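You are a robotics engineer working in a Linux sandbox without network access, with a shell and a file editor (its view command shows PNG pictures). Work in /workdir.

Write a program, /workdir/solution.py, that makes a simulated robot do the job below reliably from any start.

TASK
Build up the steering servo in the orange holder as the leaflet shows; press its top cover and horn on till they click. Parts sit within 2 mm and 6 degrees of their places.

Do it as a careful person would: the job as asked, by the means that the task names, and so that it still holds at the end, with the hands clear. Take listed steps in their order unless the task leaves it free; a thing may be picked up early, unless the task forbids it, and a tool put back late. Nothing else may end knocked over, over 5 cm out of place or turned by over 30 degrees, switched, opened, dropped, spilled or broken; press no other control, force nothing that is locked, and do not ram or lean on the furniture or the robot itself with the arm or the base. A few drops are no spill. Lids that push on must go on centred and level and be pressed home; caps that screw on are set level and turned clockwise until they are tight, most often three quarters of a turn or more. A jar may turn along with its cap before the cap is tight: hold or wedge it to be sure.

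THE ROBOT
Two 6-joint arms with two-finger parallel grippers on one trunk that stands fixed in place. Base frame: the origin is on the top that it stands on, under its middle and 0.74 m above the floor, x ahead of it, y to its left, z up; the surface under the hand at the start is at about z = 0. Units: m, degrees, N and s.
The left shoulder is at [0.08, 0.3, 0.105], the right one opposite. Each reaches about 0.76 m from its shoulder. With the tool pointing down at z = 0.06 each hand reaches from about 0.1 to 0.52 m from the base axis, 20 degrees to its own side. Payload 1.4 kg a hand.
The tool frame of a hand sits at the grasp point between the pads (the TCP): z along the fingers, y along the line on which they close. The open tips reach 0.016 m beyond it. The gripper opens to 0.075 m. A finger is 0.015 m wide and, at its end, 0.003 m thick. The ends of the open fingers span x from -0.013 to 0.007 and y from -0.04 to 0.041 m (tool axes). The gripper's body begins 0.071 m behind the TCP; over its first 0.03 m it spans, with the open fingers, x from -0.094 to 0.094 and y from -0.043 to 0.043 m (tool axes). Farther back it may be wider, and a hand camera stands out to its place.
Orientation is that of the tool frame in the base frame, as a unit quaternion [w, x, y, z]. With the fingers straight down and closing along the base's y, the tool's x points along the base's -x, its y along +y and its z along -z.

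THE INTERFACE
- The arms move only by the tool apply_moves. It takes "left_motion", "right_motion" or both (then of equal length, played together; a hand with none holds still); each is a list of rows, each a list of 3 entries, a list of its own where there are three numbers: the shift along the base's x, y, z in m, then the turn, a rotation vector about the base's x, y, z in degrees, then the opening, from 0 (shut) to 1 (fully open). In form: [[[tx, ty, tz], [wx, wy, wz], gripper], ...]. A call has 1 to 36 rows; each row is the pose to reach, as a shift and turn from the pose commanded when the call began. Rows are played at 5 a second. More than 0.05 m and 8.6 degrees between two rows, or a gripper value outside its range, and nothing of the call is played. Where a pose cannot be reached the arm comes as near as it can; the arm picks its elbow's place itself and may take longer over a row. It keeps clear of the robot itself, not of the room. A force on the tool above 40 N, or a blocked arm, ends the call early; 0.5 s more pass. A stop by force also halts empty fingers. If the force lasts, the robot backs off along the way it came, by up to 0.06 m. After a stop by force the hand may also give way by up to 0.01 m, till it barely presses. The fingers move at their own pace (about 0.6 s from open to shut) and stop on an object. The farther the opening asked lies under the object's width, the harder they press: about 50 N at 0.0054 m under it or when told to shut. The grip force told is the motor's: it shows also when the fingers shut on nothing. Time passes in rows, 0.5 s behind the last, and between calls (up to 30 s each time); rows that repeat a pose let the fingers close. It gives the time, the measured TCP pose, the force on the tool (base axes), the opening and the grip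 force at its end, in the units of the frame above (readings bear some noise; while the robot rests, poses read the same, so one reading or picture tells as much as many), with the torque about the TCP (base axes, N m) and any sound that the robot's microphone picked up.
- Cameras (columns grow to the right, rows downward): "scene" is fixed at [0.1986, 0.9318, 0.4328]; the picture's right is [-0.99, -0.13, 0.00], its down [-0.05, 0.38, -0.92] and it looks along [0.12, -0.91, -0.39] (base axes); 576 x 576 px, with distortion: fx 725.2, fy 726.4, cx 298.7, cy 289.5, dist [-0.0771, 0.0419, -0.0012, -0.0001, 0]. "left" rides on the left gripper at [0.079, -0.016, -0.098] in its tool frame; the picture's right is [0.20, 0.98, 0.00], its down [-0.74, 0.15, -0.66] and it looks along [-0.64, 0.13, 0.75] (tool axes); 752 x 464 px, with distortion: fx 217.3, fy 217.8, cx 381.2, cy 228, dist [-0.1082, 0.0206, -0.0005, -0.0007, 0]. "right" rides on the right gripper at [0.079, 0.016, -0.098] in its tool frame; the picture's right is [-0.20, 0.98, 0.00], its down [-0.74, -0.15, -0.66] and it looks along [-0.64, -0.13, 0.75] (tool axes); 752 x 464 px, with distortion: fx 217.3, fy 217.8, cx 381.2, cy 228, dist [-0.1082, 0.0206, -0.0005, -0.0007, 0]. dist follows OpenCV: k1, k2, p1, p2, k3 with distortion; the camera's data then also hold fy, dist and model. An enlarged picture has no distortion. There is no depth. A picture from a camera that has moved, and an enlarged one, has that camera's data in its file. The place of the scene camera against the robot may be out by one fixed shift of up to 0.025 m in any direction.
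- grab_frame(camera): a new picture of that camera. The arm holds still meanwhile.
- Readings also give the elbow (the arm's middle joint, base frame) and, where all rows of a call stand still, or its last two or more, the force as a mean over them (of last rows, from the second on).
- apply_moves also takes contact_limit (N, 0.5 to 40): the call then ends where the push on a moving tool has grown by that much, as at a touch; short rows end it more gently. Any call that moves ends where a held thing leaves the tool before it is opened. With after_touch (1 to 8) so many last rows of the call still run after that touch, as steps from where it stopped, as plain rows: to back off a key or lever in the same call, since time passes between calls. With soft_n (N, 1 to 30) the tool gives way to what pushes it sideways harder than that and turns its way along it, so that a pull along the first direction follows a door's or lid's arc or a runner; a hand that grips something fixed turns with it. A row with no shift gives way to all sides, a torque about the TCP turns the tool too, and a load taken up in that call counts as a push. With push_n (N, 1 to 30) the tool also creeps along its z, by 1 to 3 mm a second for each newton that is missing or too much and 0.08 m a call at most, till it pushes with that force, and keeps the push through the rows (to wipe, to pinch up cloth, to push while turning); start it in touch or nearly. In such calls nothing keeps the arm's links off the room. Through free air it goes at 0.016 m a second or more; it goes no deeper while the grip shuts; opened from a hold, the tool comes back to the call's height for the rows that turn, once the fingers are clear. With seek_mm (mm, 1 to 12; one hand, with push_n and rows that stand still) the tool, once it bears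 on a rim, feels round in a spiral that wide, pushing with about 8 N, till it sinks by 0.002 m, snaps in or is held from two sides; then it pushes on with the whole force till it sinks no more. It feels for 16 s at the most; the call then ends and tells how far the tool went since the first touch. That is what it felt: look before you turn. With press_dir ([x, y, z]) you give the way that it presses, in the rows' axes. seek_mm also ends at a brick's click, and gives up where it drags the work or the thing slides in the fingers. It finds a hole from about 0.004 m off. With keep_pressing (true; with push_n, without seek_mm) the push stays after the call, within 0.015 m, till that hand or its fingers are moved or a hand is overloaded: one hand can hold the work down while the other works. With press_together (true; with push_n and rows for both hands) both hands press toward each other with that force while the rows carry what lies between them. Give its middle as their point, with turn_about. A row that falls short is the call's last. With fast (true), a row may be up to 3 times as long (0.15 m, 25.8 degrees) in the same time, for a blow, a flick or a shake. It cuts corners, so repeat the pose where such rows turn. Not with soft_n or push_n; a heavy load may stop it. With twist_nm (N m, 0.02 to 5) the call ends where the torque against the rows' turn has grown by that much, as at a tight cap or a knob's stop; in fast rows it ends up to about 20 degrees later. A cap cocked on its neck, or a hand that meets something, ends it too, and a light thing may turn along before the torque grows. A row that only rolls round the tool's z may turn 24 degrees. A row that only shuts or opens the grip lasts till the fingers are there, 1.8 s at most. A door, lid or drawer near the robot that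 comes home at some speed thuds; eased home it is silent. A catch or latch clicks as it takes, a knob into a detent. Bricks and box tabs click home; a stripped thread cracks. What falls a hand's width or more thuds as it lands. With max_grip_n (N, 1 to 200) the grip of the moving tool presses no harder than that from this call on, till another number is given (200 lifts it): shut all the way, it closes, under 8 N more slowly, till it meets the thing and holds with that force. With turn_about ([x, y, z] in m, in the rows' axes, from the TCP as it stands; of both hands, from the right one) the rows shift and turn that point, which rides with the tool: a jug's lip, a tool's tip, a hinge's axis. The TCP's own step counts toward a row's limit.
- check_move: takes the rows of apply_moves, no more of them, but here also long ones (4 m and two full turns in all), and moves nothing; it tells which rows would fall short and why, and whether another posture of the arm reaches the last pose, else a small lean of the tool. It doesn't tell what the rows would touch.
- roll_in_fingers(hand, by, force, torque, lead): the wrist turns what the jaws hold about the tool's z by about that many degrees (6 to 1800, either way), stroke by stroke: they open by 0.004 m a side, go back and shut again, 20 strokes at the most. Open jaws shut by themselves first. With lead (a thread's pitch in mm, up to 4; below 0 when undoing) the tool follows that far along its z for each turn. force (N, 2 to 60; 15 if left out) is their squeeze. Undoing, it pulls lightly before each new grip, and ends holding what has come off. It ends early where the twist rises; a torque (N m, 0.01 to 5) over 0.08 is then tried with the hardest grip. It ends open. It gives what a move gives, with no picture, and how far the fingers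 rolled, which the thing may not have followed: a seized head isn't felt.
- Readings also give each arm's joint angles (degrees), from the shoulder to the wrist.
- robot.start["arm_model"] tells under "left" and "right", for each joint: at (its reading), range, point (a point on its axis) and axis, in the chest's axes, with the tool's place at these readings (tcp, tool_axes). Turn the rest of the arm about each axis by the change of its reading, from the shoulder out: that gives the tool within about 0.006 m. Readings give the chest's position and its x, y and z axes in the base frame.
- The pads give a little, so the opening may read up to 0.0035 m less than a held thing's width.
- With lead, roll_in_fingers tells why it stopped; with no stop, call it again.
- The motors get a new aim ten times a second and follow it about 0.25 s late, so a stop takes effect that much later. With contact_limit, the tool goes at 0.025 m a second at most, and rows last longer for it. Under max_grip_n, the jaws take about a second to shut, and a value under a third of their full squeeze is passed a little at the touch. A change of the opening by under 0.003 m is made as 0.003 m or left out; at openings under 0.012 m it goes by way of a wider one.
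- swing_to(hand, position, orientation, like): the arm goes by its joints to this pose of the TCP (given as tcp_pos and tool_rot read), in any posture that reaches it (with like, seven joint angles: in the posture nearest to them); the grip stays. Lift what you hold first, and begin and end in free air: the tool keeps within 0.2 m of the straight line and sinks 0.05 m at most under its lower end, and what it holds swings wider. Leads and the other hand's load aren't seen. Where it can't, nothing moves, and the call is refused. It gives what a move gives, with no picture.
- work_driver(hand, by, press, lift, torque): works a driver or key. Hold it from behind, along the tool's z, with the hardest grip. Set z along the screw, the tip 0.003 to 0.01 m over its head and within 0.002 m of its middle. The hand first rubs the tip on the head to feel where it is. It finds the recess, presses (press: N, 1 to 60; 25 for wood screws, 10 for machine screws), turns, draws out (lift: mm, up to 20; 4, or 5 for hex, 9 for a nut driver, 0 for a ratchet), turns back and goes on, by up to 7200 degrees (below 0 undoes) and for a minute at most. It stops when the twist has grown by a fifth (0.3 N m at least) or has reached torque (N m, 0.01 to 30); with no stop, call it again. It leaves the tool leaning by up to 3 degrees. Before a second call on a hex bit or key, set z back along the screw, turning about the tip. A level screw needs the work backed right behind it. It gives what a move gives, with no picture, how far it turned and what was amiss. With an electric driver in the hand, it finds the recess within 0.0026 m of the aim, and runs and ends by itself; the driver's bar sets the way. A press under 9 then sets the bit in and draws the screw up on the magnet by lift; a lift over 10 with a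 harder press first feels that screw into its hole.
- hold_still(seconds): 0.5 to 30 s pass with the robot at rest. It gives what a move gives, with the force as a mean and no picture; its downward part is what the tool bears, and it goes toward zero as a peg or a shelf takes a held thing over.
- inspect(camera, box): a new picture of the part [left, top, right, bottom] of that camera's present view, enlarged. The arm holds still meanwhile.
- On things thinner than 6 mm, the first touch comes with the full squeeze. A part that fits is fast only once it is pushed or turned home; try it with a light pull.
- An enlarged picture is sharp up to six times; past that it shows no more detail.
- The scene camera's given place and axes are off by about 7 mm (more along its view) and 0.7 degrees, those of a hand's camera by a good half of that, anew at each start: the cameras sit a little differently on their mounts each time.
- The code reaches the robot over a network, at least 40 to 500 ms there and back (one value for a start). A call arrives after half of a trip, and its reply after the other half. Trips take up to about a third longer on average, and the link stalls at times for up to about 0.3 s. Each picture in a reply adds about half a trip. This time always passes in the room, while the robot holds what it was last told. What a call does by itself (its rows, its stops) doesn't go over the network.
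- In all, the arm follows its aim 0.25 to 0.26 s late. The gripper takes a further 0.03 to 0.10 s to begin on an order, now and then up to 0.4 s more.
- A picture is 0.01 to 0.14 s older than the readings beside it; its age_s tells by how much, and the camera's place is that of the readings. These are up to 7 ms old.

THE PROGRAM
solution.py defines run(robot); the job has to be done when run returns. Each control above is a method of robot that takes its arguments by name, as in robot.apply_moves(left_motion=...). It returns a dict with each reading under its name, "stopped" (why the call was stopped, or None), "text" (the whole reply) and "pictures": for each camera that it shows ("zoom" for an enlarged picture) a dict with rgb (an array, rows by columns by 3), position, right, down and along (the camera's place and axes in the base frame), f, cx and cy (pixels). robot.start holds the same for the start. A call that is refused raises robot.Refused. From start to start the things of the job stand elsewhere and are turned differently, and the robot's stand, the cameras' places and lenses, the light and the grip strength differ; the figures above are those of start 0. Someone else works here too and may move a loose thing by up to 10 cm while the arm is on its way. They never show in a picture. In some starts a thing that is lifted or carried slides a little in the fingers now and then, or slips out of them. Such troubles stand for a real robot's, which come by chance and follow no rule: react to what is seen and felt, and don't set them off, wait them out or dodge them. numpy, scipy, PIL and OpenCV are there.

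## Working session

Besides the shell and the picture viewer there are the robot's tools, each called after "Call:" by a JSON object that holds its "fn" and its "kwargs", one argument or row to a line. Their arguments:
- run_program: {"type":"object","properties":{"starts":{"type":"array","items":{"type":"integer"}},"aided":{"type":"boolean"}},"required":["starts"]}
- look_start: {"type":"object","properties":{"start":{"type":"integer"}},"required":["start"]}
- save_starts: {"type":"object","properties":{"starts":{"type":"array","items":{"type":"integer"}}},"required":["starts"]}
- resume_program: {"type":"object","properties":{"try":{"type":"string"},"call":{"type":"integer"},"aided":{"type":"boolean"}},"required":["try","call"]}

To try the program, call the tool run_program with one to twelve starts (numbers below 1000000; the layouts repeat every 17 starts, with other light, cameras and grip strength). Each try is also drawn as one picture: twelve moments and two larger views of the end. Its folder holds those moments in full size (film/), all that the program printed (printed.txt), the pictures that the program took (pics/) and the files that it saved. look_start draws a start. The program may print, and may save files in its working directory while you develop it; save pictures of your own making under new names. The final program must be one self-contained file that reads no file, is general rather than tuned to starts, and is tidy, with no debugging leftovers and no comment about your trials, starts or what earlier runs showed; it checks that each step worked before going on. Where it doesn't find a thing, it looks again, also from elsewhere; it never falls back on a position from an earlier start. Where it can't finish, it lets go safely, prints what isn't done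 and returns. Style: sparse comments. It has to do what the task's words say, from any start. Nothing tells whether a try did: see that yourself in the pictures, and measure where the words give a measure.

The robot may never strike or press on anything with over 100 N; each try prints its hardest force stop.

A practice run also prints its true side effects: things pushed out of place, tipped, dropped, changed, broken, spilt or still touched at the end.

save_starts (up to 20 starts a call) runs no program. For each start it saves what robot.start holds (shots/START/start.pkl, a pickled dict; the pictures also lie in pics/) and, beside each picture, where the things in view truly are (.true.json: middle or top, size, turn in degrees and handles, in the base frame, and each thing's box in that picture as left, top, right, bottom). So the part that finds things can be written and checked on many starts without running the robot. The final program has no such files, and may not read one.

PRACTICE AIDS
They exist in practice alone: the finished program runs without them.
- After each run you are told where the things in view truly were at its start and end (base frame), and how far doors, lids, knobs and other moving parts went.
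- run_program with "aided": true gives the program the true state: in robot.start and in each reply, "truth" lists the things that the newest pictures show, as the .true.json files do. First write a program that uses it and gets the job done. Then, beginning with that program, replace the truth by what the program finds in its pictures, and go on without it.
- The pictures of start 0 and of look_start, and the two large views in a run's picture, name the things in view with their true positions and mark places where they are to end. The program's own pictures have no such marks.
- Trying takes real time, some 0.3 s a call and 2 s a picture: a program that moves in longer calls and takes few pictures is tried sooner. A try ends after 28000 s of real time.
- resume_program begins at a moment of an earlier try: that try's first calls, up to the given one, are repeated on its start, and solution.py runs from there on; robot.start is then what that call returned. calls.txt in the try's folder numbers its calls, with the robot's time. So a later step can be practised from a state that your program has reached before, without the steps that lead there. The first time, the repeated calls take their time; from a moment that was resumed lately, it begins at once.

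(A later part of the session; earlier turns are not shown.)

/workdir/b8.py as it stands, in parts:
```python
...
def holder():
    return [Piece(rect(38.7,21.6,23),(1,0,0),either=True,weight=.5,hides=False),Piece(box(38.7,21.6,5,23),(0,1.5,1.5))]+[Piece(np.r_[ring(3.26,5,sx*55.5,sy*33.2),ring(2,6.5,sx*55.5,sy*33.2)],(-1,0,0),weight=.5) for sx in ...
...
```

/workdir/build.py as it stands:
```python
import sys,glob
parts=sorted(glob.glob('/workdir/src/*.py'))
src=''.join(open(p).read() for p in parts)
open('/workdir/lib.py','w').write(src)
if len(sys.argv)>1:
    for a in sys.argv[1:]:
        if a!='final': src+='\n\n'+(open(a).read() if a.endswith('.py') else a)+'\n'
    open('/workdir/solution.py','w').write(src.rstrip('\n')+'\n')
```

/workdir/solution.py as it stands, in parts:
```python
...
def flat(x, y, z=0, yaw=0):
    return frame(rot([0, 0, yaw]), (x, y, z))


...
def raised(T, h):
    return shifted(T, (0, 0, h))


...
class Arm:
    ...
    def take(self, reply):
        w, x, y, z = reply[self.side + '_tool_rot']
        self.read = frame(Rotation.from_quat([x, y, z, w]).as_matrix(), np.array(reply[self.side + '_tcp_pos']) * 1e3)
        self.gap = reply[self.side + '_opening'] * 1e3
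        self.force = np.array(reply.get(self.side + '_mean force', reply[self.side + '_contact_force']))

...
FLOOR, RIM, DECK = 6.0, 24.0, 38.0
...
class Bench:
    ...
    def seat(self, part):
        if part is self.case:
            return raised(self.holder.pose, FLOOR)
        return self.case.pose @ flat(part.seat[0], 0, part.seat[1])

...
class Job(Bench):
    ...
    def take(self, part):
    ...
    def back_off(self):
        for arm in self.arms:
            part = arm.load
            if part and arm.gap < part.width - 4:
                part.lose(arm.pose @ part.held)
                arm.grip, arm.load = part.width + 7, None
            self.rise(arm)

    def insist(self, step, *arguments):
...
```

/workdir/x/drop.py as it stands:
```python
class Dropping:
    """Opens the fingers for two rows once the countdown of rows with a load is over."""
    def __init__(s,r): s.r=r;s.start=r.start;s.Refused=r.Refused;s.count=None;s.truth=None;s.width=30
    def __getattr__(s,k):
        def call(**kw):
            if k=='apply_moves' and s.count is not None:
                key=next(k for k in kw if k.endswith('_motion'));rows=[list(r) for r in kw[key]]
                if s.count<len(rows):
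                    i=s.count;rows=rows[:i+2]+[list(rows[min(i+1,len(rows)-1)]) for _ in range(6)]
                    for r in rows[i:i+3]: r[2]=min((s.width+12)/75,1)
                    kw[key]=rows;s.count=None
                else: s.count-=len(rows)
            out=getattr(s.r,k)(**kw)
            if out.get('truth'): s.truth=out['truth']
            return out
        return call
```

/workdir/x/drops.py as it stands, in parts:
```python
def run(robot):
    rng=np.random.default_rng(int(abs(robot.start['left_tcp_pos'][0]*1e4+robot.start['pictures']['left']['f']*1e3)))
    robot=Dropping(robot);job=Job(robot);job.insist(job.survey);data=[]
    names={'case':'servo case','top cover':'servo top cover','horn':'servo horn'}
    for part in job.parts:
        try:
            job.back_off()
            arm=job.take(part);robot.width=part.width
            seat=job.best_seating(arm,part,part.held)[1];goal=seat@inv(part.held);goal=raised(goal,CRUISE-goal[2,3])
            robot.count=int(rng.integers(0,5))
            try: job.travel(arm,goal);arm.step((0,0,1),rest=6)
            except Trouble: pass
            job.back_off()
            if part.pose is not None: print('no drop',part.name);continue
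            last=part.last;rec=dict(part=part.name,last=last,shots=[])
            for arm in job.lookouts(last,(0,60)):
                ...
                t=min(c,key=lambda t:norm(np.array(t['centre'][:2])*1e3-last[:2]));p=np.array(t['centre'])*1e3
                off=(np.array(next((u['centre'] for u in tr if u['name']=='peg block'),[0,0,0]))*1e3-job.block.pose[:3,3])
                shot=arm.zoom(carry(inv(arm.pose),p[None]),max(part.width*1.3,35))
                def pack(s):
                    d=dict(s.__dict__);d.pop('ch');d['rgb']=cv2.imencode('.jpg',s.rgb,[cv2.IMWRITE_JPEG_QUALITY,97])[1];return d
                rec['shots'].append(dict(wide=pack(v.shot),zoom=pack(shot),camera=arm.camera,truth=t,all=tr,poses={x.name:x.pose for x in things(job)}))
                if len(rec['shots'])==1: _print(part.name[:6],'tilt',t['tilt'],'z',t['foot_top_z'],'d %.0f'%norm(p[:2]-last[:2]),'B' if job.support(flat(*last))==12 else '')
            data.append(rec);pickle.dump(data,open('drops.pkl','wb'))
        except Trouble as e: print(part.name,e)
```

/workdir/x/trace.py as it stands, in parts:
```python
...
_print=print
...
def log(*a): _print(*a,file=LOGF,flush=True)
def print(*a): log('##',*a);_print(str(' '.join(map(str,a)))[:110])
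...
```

Call:
{"fn": "run_program", "kwargs": {
  "starts": [0,1,2,3,4,5,7,8,9,10,11,12],
  "aided": true
}}

```text
start 0: the program crashed; ended at 51 s after 37 calls; force stops 0; side effects: none; picture: runs/022_start0/film.png
truly, at the start (base frame, m): servo case middle [0.268, -0.006, 0.03], turned 123.0 degrees; servo gear middle [0.356, 0.273, 0.024], turned -123.0 degrees; servo gear middle [0.413, 0.36, 0.025], turned -123.0 degrees; servo gear middle [0.457, 0.331, 0.025], turned -123.0 degrees; output gear middle [0.385, 0.317, 0.034], turned -123.0 degrees; ball bearing middle [0.428, 0.288, 0.023], turned -123.0 degrees; dust seal middle [0.399, 0.245, 0.022], turned -123.0 degrees; servo top cover middle [0.221, -0.107, 0.015], turned 56.0 degrees; servo horn middle [0.324, 0.209, 0.006], turned -69.0 degrees; peg block middle [0.406, 0.302, 0.013], turned -123.0 degrees; notebook middle [0.191, -0.438, 0.007], turned -143.0 degrees; leaflet middle [0.562, 0.001, 0.133], turned -126.0 degrees
truly, at the end (base frame, m): servo case middle [0.234, 0.044, 0.03], turned 152.0 degrees; servo gear middle [0.356, 0.273, 0.024], turned -123.0 degrees; servo gear middle [0.413, 0.36, 0.025], turned -123.0 degrees; servo gear middle [0.457, 0.331, 0.025], turned -123.0 degrees; output gear middle [0.385, 0.317, 0.034], turned -123.0 degrees; ball bearing middle [0.428, 0.288, 0.023], turned -123.0 degrees; dust seal middle [0.399, 0.245, 0.022], turned -123.0 degrees; servo top cover middle [0.221, -0.107, 0.015], turned 56.0 degrees; servo horn middle [0.324, 0.209, 0.006], turned -69.0 degrees; notebook middle [0.191, -0.438, 0.007], turned -143.0 degrees; leaflet middle [0.562, 0.001, 0.133], turned -126.0 degrees; peg block middle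 [0.406, 0.302, 0.013], turned -123.0 degrees
case the left arm cannot get there
Traceback (most recent call last):
  File "solution.py", line 1387, in run
    arm=job.take(part);robot.width=part.width
  File "solution.py", line 1309, in new
    try: r=old(self,*a,**k)
           ~~~^^^^^^^^^^^^^
  File "solution.py", line 1050, in take
    arm, yaw, lean = self.approach(part)
                     ~~~~~~~~~~~~~^^^^^^
  File "solution.py", line 1034, in approach
    rating, arm, yaw, lean = self.plan(part, part.pose)
                             ~~~~~~~~~^^^^^^^^^^^^^^^^^
  File "solution.py", line 1309, in new
    try: r=old(self,*a,**k)
           ~~~^^^^^^^^^^^^^
  File "solution.py", line 1023, in plan
    put = self.best_seating(arm, part, inv(self.grasp(part, pose, yaw, lean)) @ pose)[0] if take > 0 else -1
          ~~~~~~~~~~~~~~~~~^^^^^^^^^^^^^^^^^^^^^^^^^^^^^^^^^^^^^^^^^^^^^^^^^^^^^^^^^^
  File "solution.py", line 1003, in best_seating
    seat, facing = self.seat(part), heading(inv(held) @ frame(DOWN))
                   ~~~~~~~~~^^^^^^
  File "solution.py", line 776, in seat
    return self.case.pose @ flat(part.seat[0], 0, part.seat[1])
           ~~~~~~~~~~~~~~~^~~~~~~~~~~~~~~~~~~~~~~~~~~~~~~~~~~~~
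ValueError: matmul: Input operand 0 does not have enough dimensions (has 0, gufunc core with signature (n?,k),(k,m?)->(n?,m?) requires 1)

start 1: the program crashed; ended at 51 s after 39 calls; force stops 0; side effects: none; picture: runs/022_start1/film.png
truly, at the start (base frame, m): servo case middle [0.358, 0.303, 0.03], turned 70.0 degrees; servo gear middle [0.451, 0.209, 0.024], turned -109.0 degrees; servo gear middle [0.485, 0.307, 0.025], turned -109.0 degrees; servo gear middle [0.534, 0.29, 0.025], turned -109.0 degrees; output gear middle [0.468, 0.258, 0.034], turned -109.0 degrees; ball bearing middle [0.517, 0.241, 0.023], turned -109.0 degrees; dust seal middle [0.5, 0.192, 0.022], turned -109.0 degrees; servo top cover middle [0.178, 0.117, 0.015], turned -44.0 degrees; servo horn middle [0.464, 0.093, 0.006], turned -31.0 degrees; peg block middle [0.492, 0.25, 0.013], turned -109.0 degrees; notebook middle [0.191, -0.438, 0.007], turned -143.0 degrees; leaflet middle [0.496, -0.098, 0.133], turned -132.0 degrees
truly, at the end (base frame, m): servo case middle [0.346, 0.285, 0.03], turned 49.0 degrees; servo gear middle [0.451, 0.209, 0.024], turned -109.0 degrees; servo gear middle [0.485, 0.307, 0.025], turned -109.0 degrees; servo gear middle [0.534, 0.29, 0.025], turned -109.0 degrees; output gear middle [0.468, 0.258, 0.034], turned -109.0 degrees; ball bearing middle [0.517, 0.241, 0.023], turned -109.0 degrees; dust seal middle [0.5, 0.192, 0.022], turned -109.0 degrees; servo top cover middle [0.178, 0.117, 0.015], turned -44.0 degrees; servo horn middle [0.464, 0.093, 0.006], turned -31.0 degrees; notebook middle [0.191, -0.438, 0.007], turned -143.0 degrees; peg block middle [0.492, 0.25, 0.013], turned -109.0 degrees;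 leaflet middle [0.496, -0.098, 0.133], turned -132.0 degrees
case the left arm cannot get there
Traceback (most recent call last):
  File "solution.py", line 1387, in run
    arm=job.take(part);robot.width=part.width
  File "solution.py", line 1309, in new
    try: r=old(self,*a,**k)
           ~~~^^^^^^^^^^^^^
  File "solution.py", line 1050, in take
    arm, yaw, lean = self.approach(part)
                     ~~~~~~~~~~~~~^^^^^^
  File "solution.py", line 1034, in approach
    rating, arm, yaw, lean = self.plan(part, part.pose)
                             ~~~~~~~~~^^^^^^^^^^^^^^^^^
  File "solution.py", line 1309, in new
    try: r=old(self,*a,**k)
           ~~~^^^^^^^^^^^^^
  File "solution.py", line 1023, in plan
    put = self.best_seating(arm, part, inv(self.grasp(part, pose, yaw, lean)) @ pose)[0] if take > 0 else -1
          ~~~~~~~~~~~~~~~~~^^^^^^^^^^^^^^^^^^^^^^^^^^^^^^^^^^^^^^^^^^^^^^^^^^^^^^^^^^
  File "solution.py", line 1003, in best_seating
    seat, facing = self.seat(part), heading(inv(held) @ frame(DOWN))
                   ~~~~~~~~~^^^^^^
  File "solution.py", line 776, in seat
    return self.case.pose @ flat(part.seat[0], 0, part.seat[1])
           ~~~~~~~~~~~~~~~^~~~~~~~~~~~~~~~~~~~~~~~~~~~~~~~~~~~~
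ValueError: matmul: Input operand 0 does not have enough dimensions (has 0, gufunc core with signature (n?,k),(k,m?)->(n?,m?) requires 1)

start 2: the program crashed; ended at 65 s after 51 calls; force stops 0; side effects: none; picture: runs/022_start2/film.png
truly, at the start (base frame, m): servo case middle [0.416, -0.355, 0.03], turned -92.0 degrees; servo gear middle [0.13, -0.004, 0.024], turned -125.0 degrees; servo gear middle [0.19, 0.081, 0.025], turned -125.0 degrees; servo gear middle [0.233, 0.051, 0.025], turned -125.0 degrees; output gear middle [0.16, 0.039, 0.034], turned -125.0 degrees; ball bearing middle [0.202, 0.008, 0.023], turned -125.0 degrees; dust seal middle [0.172, -0.034, 0.022], turned -125.0 degrees; servo top cover middle [0.26, -0.313, 0.015], turned 149.0 degrees; servo horn middle [0.331, -0.232, 0.006], turned -75.0 degrees; parts bin middle [0.605, 0.315, 0.063], turned -86.0 degrees; leaflet middle [0.579, -0.127, 0.133], turned -81.0 degrees; peg block middle [0.181, 0.024, 0.013], turned -125.0 degrees; thumb nut middle [0.32, 0.665, 0.006], turned -90.0 degrees; notebook middle [0.595, -0.625, 0.007], turned -98.0 degrees; thumb nut middle [0.27, 0.665, 0.006], turned -90.0 degrees; white body shell middle [0.605, 0.671, 0.043], turned 90.0 degrees
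truly, at the end (base frame, m): servo case middle [0.348, -0.319, 0.03], turned -86.0 degrees; servo gear middle [0.13, -0.004, 0.024], turned -125.0 degrees; servo gear middle [0.19, 0.081, 0.025], turned -125.0 degrees; servo gear middle [0.233, 0.051, 0.025], turned -125.0 degrees; output gear middle [0.16, 0.039, 0.034], turned -125.0 degrees; ball bearing middle [0.202, 0.008, 0.023], turned -125.0 degrees; dust seal middle [0.172, -0.034, 0.022], turned -125.0 degrees; servo top cover middle [0.26, -0.313, 0.015], turned 149.0 degrees; servo horn middle [0.331, -0.232, 0.006], turned -75.0 degrees; leaflet middle [0.579, -0.127, 0.133], turned -81.0 degrees; notebook middle [0.595, -0.625, 0.007], turned -98.0 degrees; thumb nut middle [0.27, 0.665, 0.006], turned -90.0 degrees; thumb nut middle [0.32, 0.665, 0.006], turned -90.0 degrees; peg block middle [0.181, 0.024, 0.013], turned -125.0 degrees; finned controller middle [0.205, 0.695, 0.011], turned -90.0 degrees; motor heat sink middle [0.12, 0.695, 0.025], turned -90.0 degrees
case the case is not where it was
Traceback (most recent call last):
  File "solution.py", line 1387, in run
    arm=job.take(part);robot.width=part.width
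  File "solution.py", line 1309, in new
    try: r=old(self,*a,**k)
           ~~~^^^^^^^^^^^^^
  File "solution.py", line 1050, in take
    arm, yaw, lean = self.approach(part)
                     ~~~~~~~~~~~~~^^^^^^
  File "solution.py", line 1034, in approach
    rating, arm, yaw, lean = self.plan(part, part.pose)
                             ~~~~~~~~~^^^^^^^^^^^^^^^^^
  File "solution.py", line 1309, in new
    try: r=old(self,*a,**k)
           ~~~^^^^^^^^^^^^^
  File "solution.py", line 1023, in plan
    put = self.best_seating(arm, part, inv(self.grasp(part, pose, yaw, lean)) @ pose)[0] if take > 0 else -1
          ~~~~~~~~~~~~~~~~~^^^^^^^^^^^^^^^^^^^^^^^^^^^^^^^^^^^^^^^^^^^^^^^^^^^^^^^^^^
  File "solution.py", line 1003, in best_seating
    seat, facing = self.seat(part), heading(inv(held) @ frame(DOWN))
                   ~~~~~~~~~^^^^^^
  File "solution.py", line 776, in seat
    return self.case.pose @ flat(part.seat[0], 0, part.seat[1])
           ~~~~~~~~~~~~~~~^~~~~~~~~~~~~~~~~~~~~~~~~~~~~~~~~~~~~
ValueError: matmul: Input operand 0 does not have enough dimensions (has 0, gufunc core with signature (n?,k),(k,m?)->(n?,m?) requires 1)

start 3: the program crashed; ended at 68 s after 47 calls; force stops 0; side effects: none; picture: runs/022_start3/film.png
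truly, at the start (base frame, m): servo case middle [0.303, -0.019, 0.03], turned 35.0 degrees; servo gear middle [0.424, 0.221, 0.024], turned -130.0 degrees; servo gear middle [0.49, 0.301, 0.025], turned -130.0 degrees; servo gear middle [0.531, 0.268, 0.025], turned -130.0 degrees; output gear middle [0.457, 0.261, 0.034], turned -130.0 degrees; ball bearing middle [0.497, 0.228, 0.023], turned -130.0 degrees; dust seal middle [0.464, 0.188, 0.022], turned -130.0 degrees; servo top cover middle [0.18, 0.179, 0.015], turned 107.0 degrees; servo horn middle [0.185, -0.043, 0.006], turned -156.0 degrees; peg block middle [0.477, 0.245, 0.013], turned -130.0 degrees; notebook middle [0.191, -0.438, 0.007], turned -143.0 degrees; leaflet middle [0.521, -0.047, 0.133], turned -140.0 degrees
truly, at the end (base frame, m): servo case middle [0.291, -0.027, 0.03], turned 26.0 degrees; servo gear middle [0.424, 0.221, 0.024], turned -130.0 degrees; servo gear middle [0.49, 0.301, 0.025], turned -130.0 degrees; servo gear middle [0.531, 0.268, 0.025], turned -130.0 degrees; output gear middle [0.457, 0.261, 0.034], turned -130.0 degrees; ball bearing middle [0.497, 0.228, 0.023], turned -130.0 degrees; dust seal middle [0.464, 0.188, 0.022], turned -130.0 degrees; servo top cover middle [0.18, 0.179, 0.015], turned 107.0 degrees; servo horn middle [0.185, -0.043, 0.006], turned -156.0 degrees; leaflet middle [0.521, -0.047, 0.133], turned -140.0 degrees; peg block middle [0.477, 0.245, 0.013], turned -130.0 degrees; notebook middle [0.191, -0.438, 0.007], turned -143.0 degrees
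case the right arm cannot get there
Traceback (most recent call last):
  File "solution.py", line 1387, in run
    arm=job.take(part);robot.width=part.width
  File "solution.py", line 1309, in new
    try: r=old(self,*a,**k)
           ~~~^^^^^^^^^^^^^
  File "solution.py", line 1050, in take
    arm, yaw, lean = self.approach(part)
                     ~~~~~~~~~~~~~^^^^^^
  File "solution.py", line 1034, in approach
    rating, arm, yaw, lean = self.plan(part, part.pose)
                             ~~~~~~~~~^^^^^^^^^^^^^^^^^
  File "solution.py", line 1309, in new
    try: r=old(self,*a,**k)
           ~~~^^^^^^^^^^^^^
  File "solution.py", line 1023, in plan
    put = self.best_seating(arm, part, inv(self.grasp(part, pose, yaw, lean)) @ pose)[0] if take > 0 else -1
          ~~~~~~~~~~~~~~~~~^^^^^^^^^^^^^^^^^^^^^^^^^^^^^^^^^^^^^^^^^^^^^^^^^^^^^^^^^^
  File "solution.py", line 1003, in best_seating
    seat, facing = self.seat(part), heading(inv(held) @ frame(DOWN))
                   ~~~~~~~~~^^^^^^
  File "solution.py", line 776, in seat
    return self.case.pose @ flat(part.seat[0], 0, part.seat[1])
           ~~~~~~~~~~~~~~~^~~~~~~~~~~~~~~~~~~~~~~~~~~~~~~~~~~~~
ValueError: matmul: Input operand 0 does not have enough dimensions (has 0, gufunc core with signature (n?,k),(k,m?)->(n?,m?) requires 1)

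start 4: the program crashed; ended at 53 s after 41 calls; force stops 0; side effects: none; picture: runs/022_start4/film.png
truly, at the start (base frame, m): servo case middle [0.207, 0.192, 0.03], turned 15.0 degrees; servo gear middle [0.458, 0.299, 0.024], turned -144.0 degrees; servo gear middle [0.542, 0.36, 0.025], turned -144.0 degrees; servo gear middle [0.573, 0.318, 0.025], turned -144.0 degrees; output gear middle [0.5, 0.33, 0.034], turned -144.0 degrees; ball bearing middle [0.531, 0.288, 0.023], turned -144.0 degrees; dust seal middle [0.489, 0.257, 0.022], turned -144.0 degrees; servo top cover middle [0.172, -0.079, 0.015], turned 51.0 degrees; servo horn middle [0.298, 0.036, 0.006], turned 21.0 degrees; peg block middle [0.515, 0.309, 0.013], turned -144.0 degrees; notebook middle [0.226, -0.403, 0.007], turned -143.0 degrees; leaflet middle [0.543, 0.045, 0.133], turned -126.0 degrees
truly, at the end (base frame, m): servo case middle [0.231, 0.195, 0.03], turned -11.0 degrees; servo gear middle [0.458, 0.299, 0.024], turned -144.0 degrees; servo gear middle [0.542, 0.36, 0.025], turned -144.0 degrees; servo gear middle [0.573, 0.318, 0.025], turned -144.0 degrees; output gear middle [0.5, 0.33, 0.034], turned -144.0 degrees; ball bearing middle [0.531, 0.288, 0.023], turned -144.0 degrees; dust seal middle [0.489, 0.257, 0.022], turned -144.0 degrees; servo top cover middle [0.172, -0.079, 0.015], turned 51.0 degrees; servo horn middle [0.298, 0.036, 0.006], turned 21.0 degrees; notebook middle [0.226, -0.403, 0.007], turned -143.0 degrees; peg block middle [0.515, 0.309, 0.013], turned -144.0 degrees; leaflet middle [0.543, 0.045, 0.133], turned -126.0 degrees
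case the left arm cannot get there
Traceback (most recent call last):
  File "solution.py", line 1387, in run
    arm=job.take(part);robot.width=part.width
  File "solution.py", line 1309, in new
    try: r=old(self,*a,**k)
           ~~~^^^^^^^^^^^^^
  File "solution.py", line 1050, in take
    arm, yaw, lean = self.approach(part)
                     ~~~~~~~~~~~~~^^^^^^
  File "solution.py", line 1034, in approach
    rating, arm, yaw, lean = self.plan(part, part.pose)
                             ~~~~~~~~~^^^^^^^^^^^^^^^^^
  File "solution.py", line 1309, in new
    try: r=old(self,*a,**k)
           ~~~^^^^^^^^^^^^^
  File "solution.py", line 1023, in plan
    put = self.best_seating(arm, part, inv(self.grasp(part, pose, yaw, lean)) @ pose)[0] if take > 0 else -1
          ~~~~~~~~~~~~~~~~~^^^^^^^^^^^^^^^^^^^^^^^^^^^^^^^^^^^^^^^^^^^^^^^^^^^^^^^^^^
  File "solution.py", line 1003, in best_seating
    seat, facing = self.seat(part), heading(inv(held) @ frame(DOWN))
                   ~~~~~~~~~^^^^^^
  File "solution.py", line 776, in seat
    return self.case.pose @ flat(part.seat[0], 0, part.seat[1])
           ~~~~~~~~~~~~~~~^~~~~~~~~~~~~~~~~~~~~~~~~~~~~~~~~~~~~
ValueError: matmul: Input operand 0 does not have enough dimensions (has 0, gufunc core with signature (n?,k),(k,m?)->(n?,m?) requires 1)

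start 5: the program crashed; ended at 57 s after 45 calls; force stops 0; side effects: none; picture: runs/022_start5/film.png
truly, at the start (base frame, m): servo case middle [0.271, 0.162, 0.03], turned -113.0 degrees; servo gear middle [0.487, 0.25, 0.024], turned -132.0 degrees; servo gear middle [0.557, 0.327, 0.025], turned -132.0 degrees; servo gear middle [0.595, 0.292, 0.025], turned -132.0 degrees; output gear middle [0.522, 0.289, 0.034], turned -132.0 degrees; ball bearing middle [0.56, 0.254, 0.023], turned -132.0 degrees; dust seal middle [0.525, 0.215, 0.022], turned -132.0 degrees; servo top cover middle [0.171, -0.094, 0.015], turned 84.0 degrees; servo horn middle [0.275, 0.046, 0.006], turned 101.0 degrees; notebook middle [0.262, -0.368, 0.007], turned -143.0 degrees; peg block middle [0.541, 0.271, 0.013], turned -132.0 degrees; leaflet middle [0.465, -0.055, 0.133], turned -132.0 degrees
truly, at the end (base frame, m): servo case middle [0.361, 0.163, 0.054], turned -130.0 degrees; servo gear middle [0.487, 0.25, 0.024], turned -132.0 degrees; servo gear middle [0.557, 0.327, 0.025], turned -132.0 degrees; servo gear middle [0.595, 0.292, 0.025], turned -132.0 degrees; output gear middle [0.522, 0.289, 0.034], turned -132.0 degrees; ball bearing middle [0.56, 0.254, 0.023], turned -132.0 degrees; dust seal middle [0.525, 0.215, 0.022], turned -132.0 degrees; servo top cover middle [0.171, -0.094, 0.015], turned 84.0 degrees; servo horn middle [0.275, 0.046, 0.006], turned 101.0 degrees; notebook middle [0.262, -0.368, 0.007], turned -143.0 degrees; peg block middle [0.541, 0.271, 0.013], turned -132.0 degrees; leaflet middle [0.464, -0.054, 0.133], turned -132.0 degrees
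case tilt 0 z [0.024, 0.083] d 29 
Traceback (most recent call last):
  File "solution.py", line 1387, in run
    arm=job.take(part);robot.width=part.width
  File "solution.py", line 1309, in new
    try: r=old(self,*a,**k)
           ~~~^^^^^^^^^^^^^
  File "solution.py", line 1050, in take
    arm, yaw, lean = self.approach(part)
                     ~~~~~~~~~~~~~^^^^^^
  File "solution.py", line 1034, in approach
    rating, arm, yaw, lean = self.plan(part, part.pose)
                             ~~~~~~~~~^^^^^^^^^^^^^^^^^
  File "solution.py", line 1309, in new
    try: r=old(self,*a,**k)
           ~~~^^^^^^^^^^^^^
  File "solution.py", line 1023, in plan
    put = self.best_seating(arm, part, inv(self.grasp(part, pose, yaw, lean)) @ pose)[0] if take > 0 else -1
          ~~~~~~~~~~~~~~~~~^^^^^^^^^^^^^^^^^^^^^^^^^^^^^^^^^^^^^^^^^^^^^^^^^^^^^^^^^^
  File "solution.py", line 1003, in best_seating
    seat, facing = self.seat(part), heading(inv(held) @ frame(DOWN))
                   ~~~~~~~~~^^^^^^
  File "solution.py", line 776, in seat
    return self.case.pose @ flat(part.seat[0], 0, part.seat[1])
           ~~~~~~~~~~~~~~~^~~~~~~~~~~~~~~~~~~~~~~~~~~~~~~~~~~~~
ValueError: matmul: Input operand 0 does not have enough dimensions (has 0, gufunc core with signature (n?,k),(k,m?)->(n?,m?) requires 1)

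start 7: the program crashed; ended at 52 s after 40 calls; force stops 0; side effects: none; picture: runs/022_start7/film.png
truly, at the start (base frame, m): servo case middle [0.125, 0.073, 0.03], turned -23.0 degrees; servo gear middle [0.417, 0.356, 0.024], turned -155.0 degrees; servo gear middle [0.511, 0.4, 0.025], turned -155.0 degrees; servo gear middle [0.534, 0.353, 0.025], turned -155.0 degrees; output gear middle [0.464, 0.378, 0.034], turned -155.0 degrees; ball bearing middle [0.486, 0.331, 0.023], turned -155.0 degrees; dust seal middle [0.439, 0.309, 0.022], turned -155.0 degrees; servo top cover middle [0.285, 0.264, 0.015], turned 10.0 degrees; servo horn middle [0.283, 0.143, 0.006], turned -164.0 degrees; peg block middle [0.475, 0.355, 0.013], turned -155.0 degrees; notebook middle [0.226, -0.403, 0.007], turned -143.0 degrees; leaflet middle [0.5, 0.014, 0.133], turned -117.0 degrees
truly, at the end (base frame, m): servo case middle [0.107, 0.172, 0.016], turned -18.0 degrees; servo gear middle [0.417, 0.356, 0.024], turned -155.0 degrees; servo gear middle [0.534, 0.353, 0.025], turned -155.0 degrees; output gear middle [0.464, 0.378, 0.034], turned -155.0 degrees; ball bearing middle [0.486, 0.331, 0.023], turned -155.0 degrees; dust seal middle [0.439, 0.309, 0.022], turned -155.0 degrees; servo top cover middle [0.285, 0.264, 0.015], turned 10.0 degrees; servo horn middle [0.283, 0.143, 0.006], turned -164.0 degrees; notebook middle [0.226, -0.403, 0.007], turned -143.0 degrees
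case the left arm cannot get there
Traceback (most recent call last):
  File "solution.py", line 1387, in run
    arm=job.take(part);robot.width=part.width
  File "solution.py", line 1309, in new
    try: r=old(self,*a,**k)
           ~~~^^^^^^^^^^^^^
  File "solution.py", line 1050, in take
    arm, yaw, lean = self.approach(part)
                     ~~~~~~~~~~~~~^^^^^^
  File "solution.py", line 1034, in approach
    rating, arm, yaw, lean = self.plan(part, part.pose)
                             ~~~~~~~~~^^^^^^^^^^^^^^^^^
  File "solution.py", line 1309, in new
    try: r=old(self,*a,**k)
           ~~~^^^^^^^^^^^^^
  File "solution.py", line 1023, in plan
    put = self.best_seating(arm, part, inv(self.grasp(part, pose, yaw, lean)) @ pose)[0] if take > 0 else -1
          ~~~~~~~~~~~~~~~~~^^^^^^^^^^^^^^^^^^^^^^^^^^^^^^^^^^^^^^^^^^^^^^^^^^^^^^^^^^
  File "solution.py", line 1003, in best_seating
    seat, facing = self.seat(part), heading(inv(held) @ frame(DOWN))
                   ~~~~~~~~~^^^^^^
  File "solution.py", line 776, in seat
    return self.case.pose @ flat(part.seat[0], 0, part.seat[1])
           ~~~~~~~~~~~~~~~^~~~~~~~~~~~~~~~~~~~~~~~~~~~~~~~~~~~~
ValueError: matmul: Input operand 0 does not have enough dimensions (has 0, gufunc core with signature (n?,k),(k,m?)->(n?,m?) requires 1)

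start 8: the program crashed; ended at 53 s after 42 calls; force stops 0; side effects: none; picture: runs/022_start8/film.png
truly, at the start (base frame, m): servo case middle [0.208, -0.164, 0.03], turned -57.0 degrees; servo gear middle [0.29, 0.295, 0.024], turned -116.0 degrees; servo gear middle [0.335, 0.389, 0.025], turned -116.0 degrees; servo gear middle [0.382, 0.366, 0.025], turned -116.0 degrees; output gear middle [0.312, 0.342, 0.034], turned -116.0 degrees; ball bearing middle [0.359, 0.319, 0.023], turned -116.0 degrees; dust seal middle [0.336, 0.272, 0.022], turned -116.0 degrees; servo top cover middle [0.199, 0.052, 0.015], turned -50.0 degrees; servo horn middle [0.122, -0.047, 0.006], turned -65.0 degrees; peg block middle [0.336, 0.33, 0.013], turned -116.0 degrees; leaflet middle [0.548, 0.182, 0.133], turned -95.0 degrees; notebook middle [0.595, -0.325, 0.007], turned -98.0 degrees; parts bin middle [0.605, 0.615, 0.063], turned -86.0 degrees
truly, at the end (base frame, m): servo case middle [0.306, -0.013, 0.016], turned -118.0 degrees; servo gear middle [0.29, 0.295, 0.024], turned -116.0 degrees; servo gear middle [0.335, 0.389, 0.025], turned -116.0 degrees; servo gear middle [0.382, 0.366, 0.025], turned -116.0 degrees; output gear middle [0.312, 0.342, 0.034], turned -116.0 degrees; ball bearing middle [0.359, 0.319, 0.023], turned -116.0 degrees; dust seal middle [0.336, 0.272, 0.022], turned -116.0 degrees; servo top cover middle [0.199, 0.052, 0.015], turned -50.0 degrees; servo horn middle [0.122, -0.047, 0.006], turned -65.0 degrees; peg block middle [0.336, 0.33, 0.013], turned -116.0 degrees; leaflet middle [0.548, 0.182, 0.133], turned -95.0 degrees; notebook middle [0.595, -0.325, 0.007], turned -98.0 degrees
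case the left arm cannot get there
Traceback (most recent call last):
  File "solution.py", line 1387, in run
    arm=job.take(part);robot.width=part.width
  File "solution.py", line 1309, in new
    try: r=old(self,*a,**k)
           ~~~^^^^^^^^^^^^^
  File "solution.py", line 1050, in take
    arm, yaw, lean = self.approach(part)
                     ~~~~~~~~~~~~~^^^^^^
  File "solution.py", line 1034, in approach
    rating, arm, yaw, lean = self.plan(part, part.pose)
                             ~~~~~~~~~^^^^^^^^^^^^^^^^^
  File "solution.py", line 1309, in new
    try: r=old(self,*a,**k)
           ~~~^^^^^^^^^^^^^
  File "solution.py", line 1023, in plan
    put = self.best_seating(arm, part, inv(self.grasp(part, pose, yaw, lean)) @ pose)[0] if take > 0 else -1
          ~~~~~~~~~~~~~~~~~^^^^^^^^^^^^^^^^^^^^^^^^^^^^^^^^^^^^^^^^^^^^^^^^^^^^^^^^^^
  File "solution.py", line 1003, in best_seating
    seat, facing = self.seat(part), heading(inv(held) @ frame(DOWN))
                   ~~~~~~~~~^^^^^^
  File "solution.py", line 776, in seat
    return self.case.pose @ flat(part.seat[0], 0, part.seat[1])
           ~~~~~~~~~~~~~~~^~~~~~~~~~~~~~~~~~~~~~~~~~~~~~~~~~~~~
ValueError: matmul: Input operand 0 does not have enough dimensions (has 0, gufunc core with signature (n?,k),(k,m?)->(n?,m?) requires 1)

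start 9: the program crashed; ended at 50 s after 38 calls; force stops 0; side effects: none; picture: runs/022_start9/film.png
truly, at the start (base frame, m): servo case middle [0.201, 0.176, 0.03], turned -179.0 degrees; servo gear middle [0.502, 0.33, 0.024], turned -154.0 degrees; servo gear middle [0.596, 0.375, 0.025], turned -154.0 degrees; servo gear middle [0.618, 0.328, 0.025], turned -154.0 degrees; output gear middle [0.549, 0.352, 0.034], turned -154.0 degrees; ball bearing middle [0.571, 0.305, 0.023], turned -154.0 degrees; dust seal middle [0.525, 0.283, 0.022], turned -154.0 degrees; servo top cover middle [0.254, -0.1, 0.015], turned 72.0 degrees; servo horn middle [0.35, 0.073, 0.006], turned 66.0 degrees; notebook middle [0.262, -0.368, 0.007], turned -143.0 degrees; leaflet middle [0.635, 0.088, 0.133], turned -132.0 degrees
truly, at the end (base frame, m): servo case middle [0.306, 0.166, 0.03], turned -129.0 degrees; servo gear middle [0.502, 0.33, 0.024], turned -154.0 degrees; servo gear middle [0.596, 0.375, 0.025], turned -154.0 degrees; servo gear middle [0.618, 0.328, 0.025], turned -154.0 degrees; output gear middle [0.549, 0.352, 0.034], turned -154.0 degrees; ball bearing middle [0.571, 0.305, 0.023], turned -154.0 degrees; dust seal middle [0.525, 0.283, 0.022], turned -154.0 degrees; servo top cover middle [0.254, -0.1, 0.015], turned 72.0 degrees; servo horn middle [0.35, 0.073, 0.006], turned 66.0 degrees; notebook middle [0.262, -0.368, 0.007], turned -143.0 degrees; leaflet middle [0.635, 0.088, 0.133], turned -132.0 degrees; peg block middle [0.56, 0.329, 0.013], turned -154.0 degrees
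case the left arm did not get through
Traceback (most recent call last):
  File "solution.py", line 1387, in run
    arm=job.take(part);robot.width=part.width
  File "solution.py", line 1309, in new
    try: r=old(self,*a,**k)
           ~~~^^^^^^^^^^^^^
  File "solution.py", line 1050, in take
    arm, yaw, lean = self.approach(part)
                     ~~~~~~~~~~~~~^^^^^^
  File "solution.py", line 1034, in approach
    rating, arm, yaw, lean = self.plan(part, part.pose)
                             ~~~~~~~~~^^^^^^^^^^^^^^^^^
  File "solution.py", line 1309, in new
    try: r=old(self,*a,**k)
           ~~~^^^^^^^^^^^^^
  File "solution.py", line 1023, in plan
    put = self.best_seating(arm, part, inv(self.grasp(part, pose, yaw, lean)) @ pose)[0] if take > 0 else -1
          ~~~~~~~~~~~~~~~~~^^^^^^^^^^^^^^^^^^^^^^^^^^^^^^^^^^^^^^^^^^^^^^^^^^^^^^^^^^
  File "solution.py", line 1003, in best_seating
    seat, facing = self.seat(part), heading(inv(held) @ frame(DOWN))
                   ~~~~~~~~~^^^^^^
  File "solution.py", line 776, in seat
    return self.case.pose @ flat(part.seat[0], 0, part.seat[1])
           ~~~~~~~~~~~~~~~^~~~~~~~~~~~~~~~~~~~~~~~~~~~~~~~~~~~~
ValueError: matmul: Input operand 0 does not have enough dimensions (has 0, gufunc core with signature (n?,k),(k,m?)->(n?,m?) requires 1)

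start 10: the program crashed; ended at 58 s after 43 calls; force stops 0; side effects: none; picture: runs/022_start10/film.png
truly, at the start (base frame, m): servo case middle [0.241, 0.071, 0.03], turned -163.0 degrees; servo gear middle [0.339, 0.37, 0.024], turned -155.0 degrees; servo gear middle [0.434, 0.413, 0.025], turned -155.0 degrees; servo gear middle [0.456, 0.366, 0.025], turned -155.0 degrees; output gear middle [0.387, 0.392, 0.034], turned -155.0 degrees; ball bearing middle [0.408, 0.344, 0.023], turned -155.0 degrees; dust seal middle [0.361, 0.323, 0.022], turned -155.0 degrees; servo top cover middle [0.311, -0.068, 0.015], turned -10.0 degrees; servo horn middle [0.139, 0.055, 0.006], turned -147.0 degrees; peg block middle [0.398, 0.368, 0.013], turned -155.0 degrees; notebook middle [0.262, -0.368, 0.007], turned -143.0 degrees; leaflet middle [0.596, 0.083, 0.133], turned -115.0 degrees
truly, at the end (base frame, m): servo case middle [0.248, 0.075, 0.03], turned -161.0 degrees; servo gear middle [0.339, 0.37, 0.024], turned -155.0 degrees; servo gear middle [0.434, 0.413, 0.025], turned -155.0 degrees; servo gear middle [0.456, 0.366, 0.025], turned -155.0 degrees; output gear middle [0.387, 0.392, 0.034], turned -155.0 degrees; ball bearing middle [0.408, 0.344, 0.023], turned -155.0 degrees; dust seal middle [0.361, 0.323, 0.022], turned -155.0 degrees; servo top cover middle [0.311, -0.068, 0.015], turned -10.0 degrees; servo horn middle [0.139, 0.055, 0.006], turned -147.0 degrees; notebook middle [0.262, -0.368, 0.007], turned -143.0 degrees; leaflet middle [0.596, 0.083, 0.133], turned -115.0 degrees; peg block middle [0.398, 0.368, 0.013], turned -155.0 degrees
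case the left arm did not get through
Traceback (most recent call last):
  File "solution.py", line 1387, in run
    arm=job.take(part);robot.width=part.width
  File "solution.py", line 1309, in new
    try: r=old(self,*a,**k)
           ~~~^^^^^^^^^^^^^
  File "solution.py", line 1050, in take
    arm, yaw, lean = self.approach(part)
                     ~~~~~~~~~~~~~^^^^^^
  File "solution.py", line 1034, in approach
    rating, arm, yaw, lean = self.plan(part, part.pose)
                             ~~~~~~~~~^^^^^^^^^^^^^^^^^
  File "solution.py", line 1309, in new
    try: r=old(self,*a,**k)
           ~~~^^^^^^^^^^^^^
  File "solution.py", line 1023, in plan
    put = self.best_seating(arm, part, inv(self.grasp(part, pose, yaw, lean)) @ pose)[0] if take > 0 else -1
          ~~~~~~~~~~~~~~~~~^^^^^^^^^^^^^^^^^^^^^^^^^^^^^^^^^^^^^^^^^^^^^^^^^^^^^^^^^^
  File "solution.py", line 1003, in best_seating
    seat, facing = self.seat(part), heading(inv(held) @ frame(DOWN))
                   ~~~~~~~~~^^^^^^
  File "solution.py", line 776, in seat
    return self.case.pose @ flat(part.seat[0], 0, part.seat[1])
           ~~~~~~~~~~~~~~~^~~~~~~~~~~~~~~~~~~~~~~~~~~~~~~~~~~~~
ValueError: matmul: Input operand 0 does not have enough dimensions (has 0, gufunc core with signature (n?,k),(k,m?)->(n?,m?) requires 1)

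start 11: the program crashed; ended at 58 s after 48 calls; force stops 0; side effects: none; picture: runs/022_start11/film.png
truly, at the start (base frame, m): servo case middle [0.194, 0.109, 0.03], turned -138.0 degrees; servo gear middle [0.393, 0.262, 0.024], turned -170.0 degrees; servo gear middle [0.495, 0.281, 0.025], turned -170.0 degrees; servo gear middle [0.504, 0.229, 0.025], turned -170.0 degrees; output gear middle [0.444, 0.271, 0.034], turned -170.0 degrees; ball bearing middle [0.453, 0.22, 0.023], turned -170.0 degrees; dust seal middle [0.402, 0.211, 0.022], turned -170.0 degrees; servo top cover middle [0.226, 0.024, 0.015], turned 118.0 degrees; servo horn middle [0.093, 0.0, 0.006], turned -55.0 degrees; peg block middle [0.448, 0.246, 0.013], turned -170.0 degrees; notebook middle [0.191, -0.438, 0.007], turned -143.0 degrees; leaflet middle [0.516, -0.032, 0.133], turned -134.0 degrees
truly, at the end (base frame, m): servo case middle [0.26, 0.057, 0.021], turned 150.0 degrees; servo gear middle [0.393, 0.262, 0.024], turned -170.0 degrees; servo gear middle [0.495, 0.281, 0.025], turned -170.0 degrees; servo gear middle [0.504, 0.229, 0.025], turned -170.0 degrees; output gear middle [0.444, 0.271, 0.034], turned -170.0 degrees; ball bearing middle [0.453, 0.22, 0.023], turned -170.0 degrees; dust seal middle [0.402, 0.211, 0.022], turned -170.0 degrees; servo top cover middle [0.217, 0.018, 0.015], turned 133.0 degrees; servo horn middle [0.093, 0.0, 0.006], turned -55.0 degrees; notebook middle [0.191, -0.438, 0.007], turned -143.0 degrees; peg block middle [0.448, 0.246, 0.013], turned -170.0 degrees; leaflet middle [0.516, -0.032, 0.133], turned -134.0 degrees
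case tilt 82 z [0.0, 0.042] d 70 
Traceback (most recent call last):
  File "solution.py", line 1387, in run
    arm=job.take(part);robot.width=part.width
  File "solution.py", line 1309, in new
    try: r=old(self,*a,**k)
           ~~~^^^^^^^^^^^^^
  File "solution.py", line 1050, in take
    arm, yaw, lean = self.approach(part)
                     ~~~~~~~~~~~~~^^^^^^
  File "solution.py", line 1034, in approach
    rating, arm, yaw, lean = self.plan(part, part.pose)
                             ~~~~~~~~~^^^^^^^^^^^^^^^^^
  File "solution.py", line 1309, in new
    try: r=old(self,*a,**k)
           ~~~^^^^^^^^^^^^^
  File "solution.py", line 1023, in plan
    put = self.best_seating(arm, part, inv(self.grasp(part, pose, yaw, lean)) @ pose)[0] if take > 0 else -1
          ~~~~~~~~~~~~~~~~~^^^^^^^^^^^^^^^^^^^^^^^^^^^^^^^^^^^^^^^^^^^^^^^^^^^^^^^^^^
  File "solution.py", line 1003, in best_seating
    seat, facing = self.seat(part), heading(inv(held) @ frame(DOWN))
                   ~~~~~~~~~^^^^^^
  File "solution.py", line 776, in seat
    return self.case.pose @ flat(part.seat[0], 0, part.seat[1])
           ~~~~~~~~~~~~~~~^~~~~~~~~~~~~~~~~~~~~~~~~~~~~~~~~~~~~
ValueError: matmul: Input operand 0 does not have enough dimensions (has 0, gufunc core with signature (n?,k),(k,m?)->(n?,m?) requires 1)

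start 12: the program crashed; ended at 57 s after 45 calls; force stops 0; side effects: none; picture: runs/022_start12/film.png
truly, at the start (base frame, m): servo case middle [0.17, 0.169, 0.03], turned 114.0 degrees; servo gear middle [0.416, 0.184, 0.024], turned -109.0 degrees; servo gear middle [0.45, 0.282, 0.025], turned -109.0 degrees; servo gear middle [0.5, 0.265, 0.025], turned -109.0 degrees; output gear middle [0.433, 0.233, 0.034], turned -109.0 degrees; ball bearing middle [0.483, 0.216, 0.023], turned -109.0 degrees; dust seal middle [0.466, 0.167, 0.022], turned -109.0 degrees; servo top cover middle [0.209, -0.01, 0.015], turned -173.0 degrees; servo horn middle [0.395, 0.058, 0.006], turned -177.0 degrees; peg block middle [0.458, 0.224, 0.013], turned -109.0 degrees; notebook middle [0.191, -0.438, 0.007], turned -143.0 degrees; leaflet middle [0.501, -0.1, 0.133], turned -132.0 degrees
truly, at the end (base frame, m): servo case middle [0.255, 0.133, 0.016], turned 77.0 degrees; servo gear middle [0.416, 0.184, 0.024], turned -109.0 degrees; servo gear middle [0.45, 0.282, 0.025], turned -109.0 degrees; servo gear middle [0.5, 0.265, 0.025], turned -109.0 degrees; output gear middle [0.433, 0.233, 0.034], turned -109.0 degrees; ball bearing middle [0.483, 0.216, 0.023], turned -109.0 degrees; dust seal middle [0.466, 0.167, 0.022], turned -109.0 degrees; servo top cover middle [0.209, -0.01, 0.015], turned -173.0 degrees; servo horn middle [0.395, 0.058, 0.006], turned -177.0 degrees; peg block middle [0.458, 0.224, 0.013], turned -109.0 degrees; leaflet middle [0.501, -0.1, 0.133], turned -132.0 degrees
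case the right arm cannot get there
Traceback (most recent call last):
  File "solution.py", line 1387, in run
    arm=job.take(part);robot.width=part.width
  File "solution.py", line 1309, in new
    try: r=old(self,*a,**k)
           ~~~^^^^^^^^^^^^^
  File "solution.py", line 1050, in take
    arm, yaw, lean = self.approach(part)
                     ~~~~~~~~~~~~~^^^^^^
  File "solution.py", line 1034, in approach
    rating, arm, yaw, lean = self.plan(part, part.pose)
                             ~~~~~~~~~^^^^^^^^^^^^^^^^^
  File "solution.py", line 1309, in new
    try: r=old(self,*a,**k)
           ~~~^^^^^^^^^^^^^
  File "solution.py", line 1023, in plan
    put = self.best_seating(arm, part, inv(self.grasp(part, pose, yaw, lean)) @ pose)[0] if take > 0 else -1
          ~~~~~~~~~~~~~~~~~^^^^^^^^^^^^^^^^^^^^^^^^^^^^^^^^^^^^^^^^^^^^^^^^^^^^^^^^^^
  File "solution.py", line 1003, in best_seating
    seat, facing = self.seat(part), heading(inv(held) @ frame(DOWN))
                   ~~~~~~~~~^^^^^^
  File "solution.py", line 776, in seat
    return self.case.pose @ flat(part.seat[0], 0, part.seat[1])
           ~~~~~~~~~~~~~~~^~~~~~~~~~~~~~~~~~~~~~~~~~~~~~~~~~~~~
ValueError: matmul: Input operand 0 does not have enough dimensions (has 0, gufunc core with signature (n?,k),(k,m?)->(n?,m?) requires 1)
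```

```bash
cd /workdir && python3 - <<'E'
s=open('x/drop.py').read()
s=s.replace("        def call(**kw):\n","        def call(**kw):\n            cut=False\n").replace("kw[key]=rows;s.count=None","kw[key]=rows;s.count=None;cut=True").replace("            if out.get('truth')","            if cut: out['stopped']='the held thing left the tool'\n            if out.get('truth')")
open('x/drop.py','w').write(s)
s=open('x/drops.py').read()
s=s.replace("def run(robot):","Bench.seat=lambda s,p:raised(s.holder.pose,FLOOR)@flat(p.seat[0],0,p.seat[1])\ndef run(robot):")
s=s.replace("for part in job.parts:","for part in job.parts[1:]+job.parts[:1]:")
s=s.replace("            job.back_off()\n            arm=job.take(part);","            job.back_off();robot.count=None\n            got=[]\n            if not job.insist(lambda:got.append(job.take(part))): continue\n            arm=got[0];")
s=s.replace("        except Trouble as e: print(part.name,e)","        except Exception as e: print(part.name,repr(e))")
s=s.replace("def run(robot):","TRIES=2\ndef run(robot):")
open('x/drops.py','w').write(s)
E
cat > x/safe.py <<'E'
_run=run
def run(robot):
    import traceback
    try: _run(robot)
    except Exception as e: log(traceback.format_exc());_print('CRASH',repr(e)[:100])
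E
python3 build.py x/trace.py x/drop.py x/drops.py x/safe.py && python3 -c "import ast;ast.parse(open('solution.py').read())"
```

```text
(no output)
```

Call:
{"fn": "run_program", "kwargs": {
  "starts": [1],
  "aided": true
}}

```text
start 1: the program ran to its end; ended at 247 s after 218 calls; force stops 0; side effects: none; picture: runs/023_start1/film.png
truly, at the start (base frame, m): servo case middle [0.358, 0.303, 0.03], turned 70.0 degrees; servo gear middle [0.451, 0.209, 0.024], turned -109.0 degrees; servo gear middle [0.485, 0.307, 0.025], turned -109.0 degrees; servo gear middle [0.534, 0.29, 0.025], turned -109.0 degrees; output gear middle [0.468, 0.258, 0.034], turned -109.0 degrees; ball bearing middle [0.517, 0.241, 0.023], turned -109.0 degrees; dust seal middle [0.5, 0.192, 0.022], turned -109.0 degrees; servo top cover middle [0.178, 0.117, 0.015], turned -44.0 degrees; servo horn middle [0.464, 0.093, 0.006], turned -31.0 degrees; peg block middle [0.492, 0.25, 0.013], turned -109.0 degrees; notebook middle [0.191, -0.438, 0.007], turned -143.0 degrees; leaflet middle [0.496, -0.098, 0.133], turned -132.0 degrees
truly, at the end (base frame, m): servo case middle [0.346, 0.284, 0.03], turned 50.0 degrees; servo gear middle [0.428, 0.192, 0.016], turned -130.0 degrees; servo gear middle [0.416, 0.289, 0.005], turned -129.0 degrees; servo gear middle [0.509, 0.261, 0.017], turned -122.0 degrees; output gear middle [0.447, 0.231, 0.026], turned -125.0 degrees; ball bearing middle [0.483, 0.212, 0.015], turned -130.0 degrees; dust seal middle [0.463, 0.166, 0.002], turned 95.0 degrees; servo top cover middle [0.166, 0.147, 0.015], turned -31.0 degrees; servo horn middle [0.435, 0.06, 0.006], turned 44.0 degrees; notebook middle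 [0.191, -0.438, 0.007], turned -143.0 degrees; peg block middle [0.492, 0.249, 0.013], turned -109.0 degrees; leaflet middle [0.496, -0.098, 0.133], turned -132.0 degrees
white  tilt 0 z [0.012, 0.021] d 28 
brass  tilt 0 z [0.0, 0.009] d 44 B
black  tilt 0 z [0.012, 0.022] d 2 B
output tilt 0 z [0.012, 0.039] d 23 B
ball b tilt 0 z [0.012, 0.017] d 33 B
top co tilt 0 z [0.0, 0.029] d 39 
dust s tilt 180 z [0.0, 0.004] d 28 
horn tilt 180 z [0.0, 0.011] d 42 
case tilt 0 z [0.0, 0.059] d 20
```

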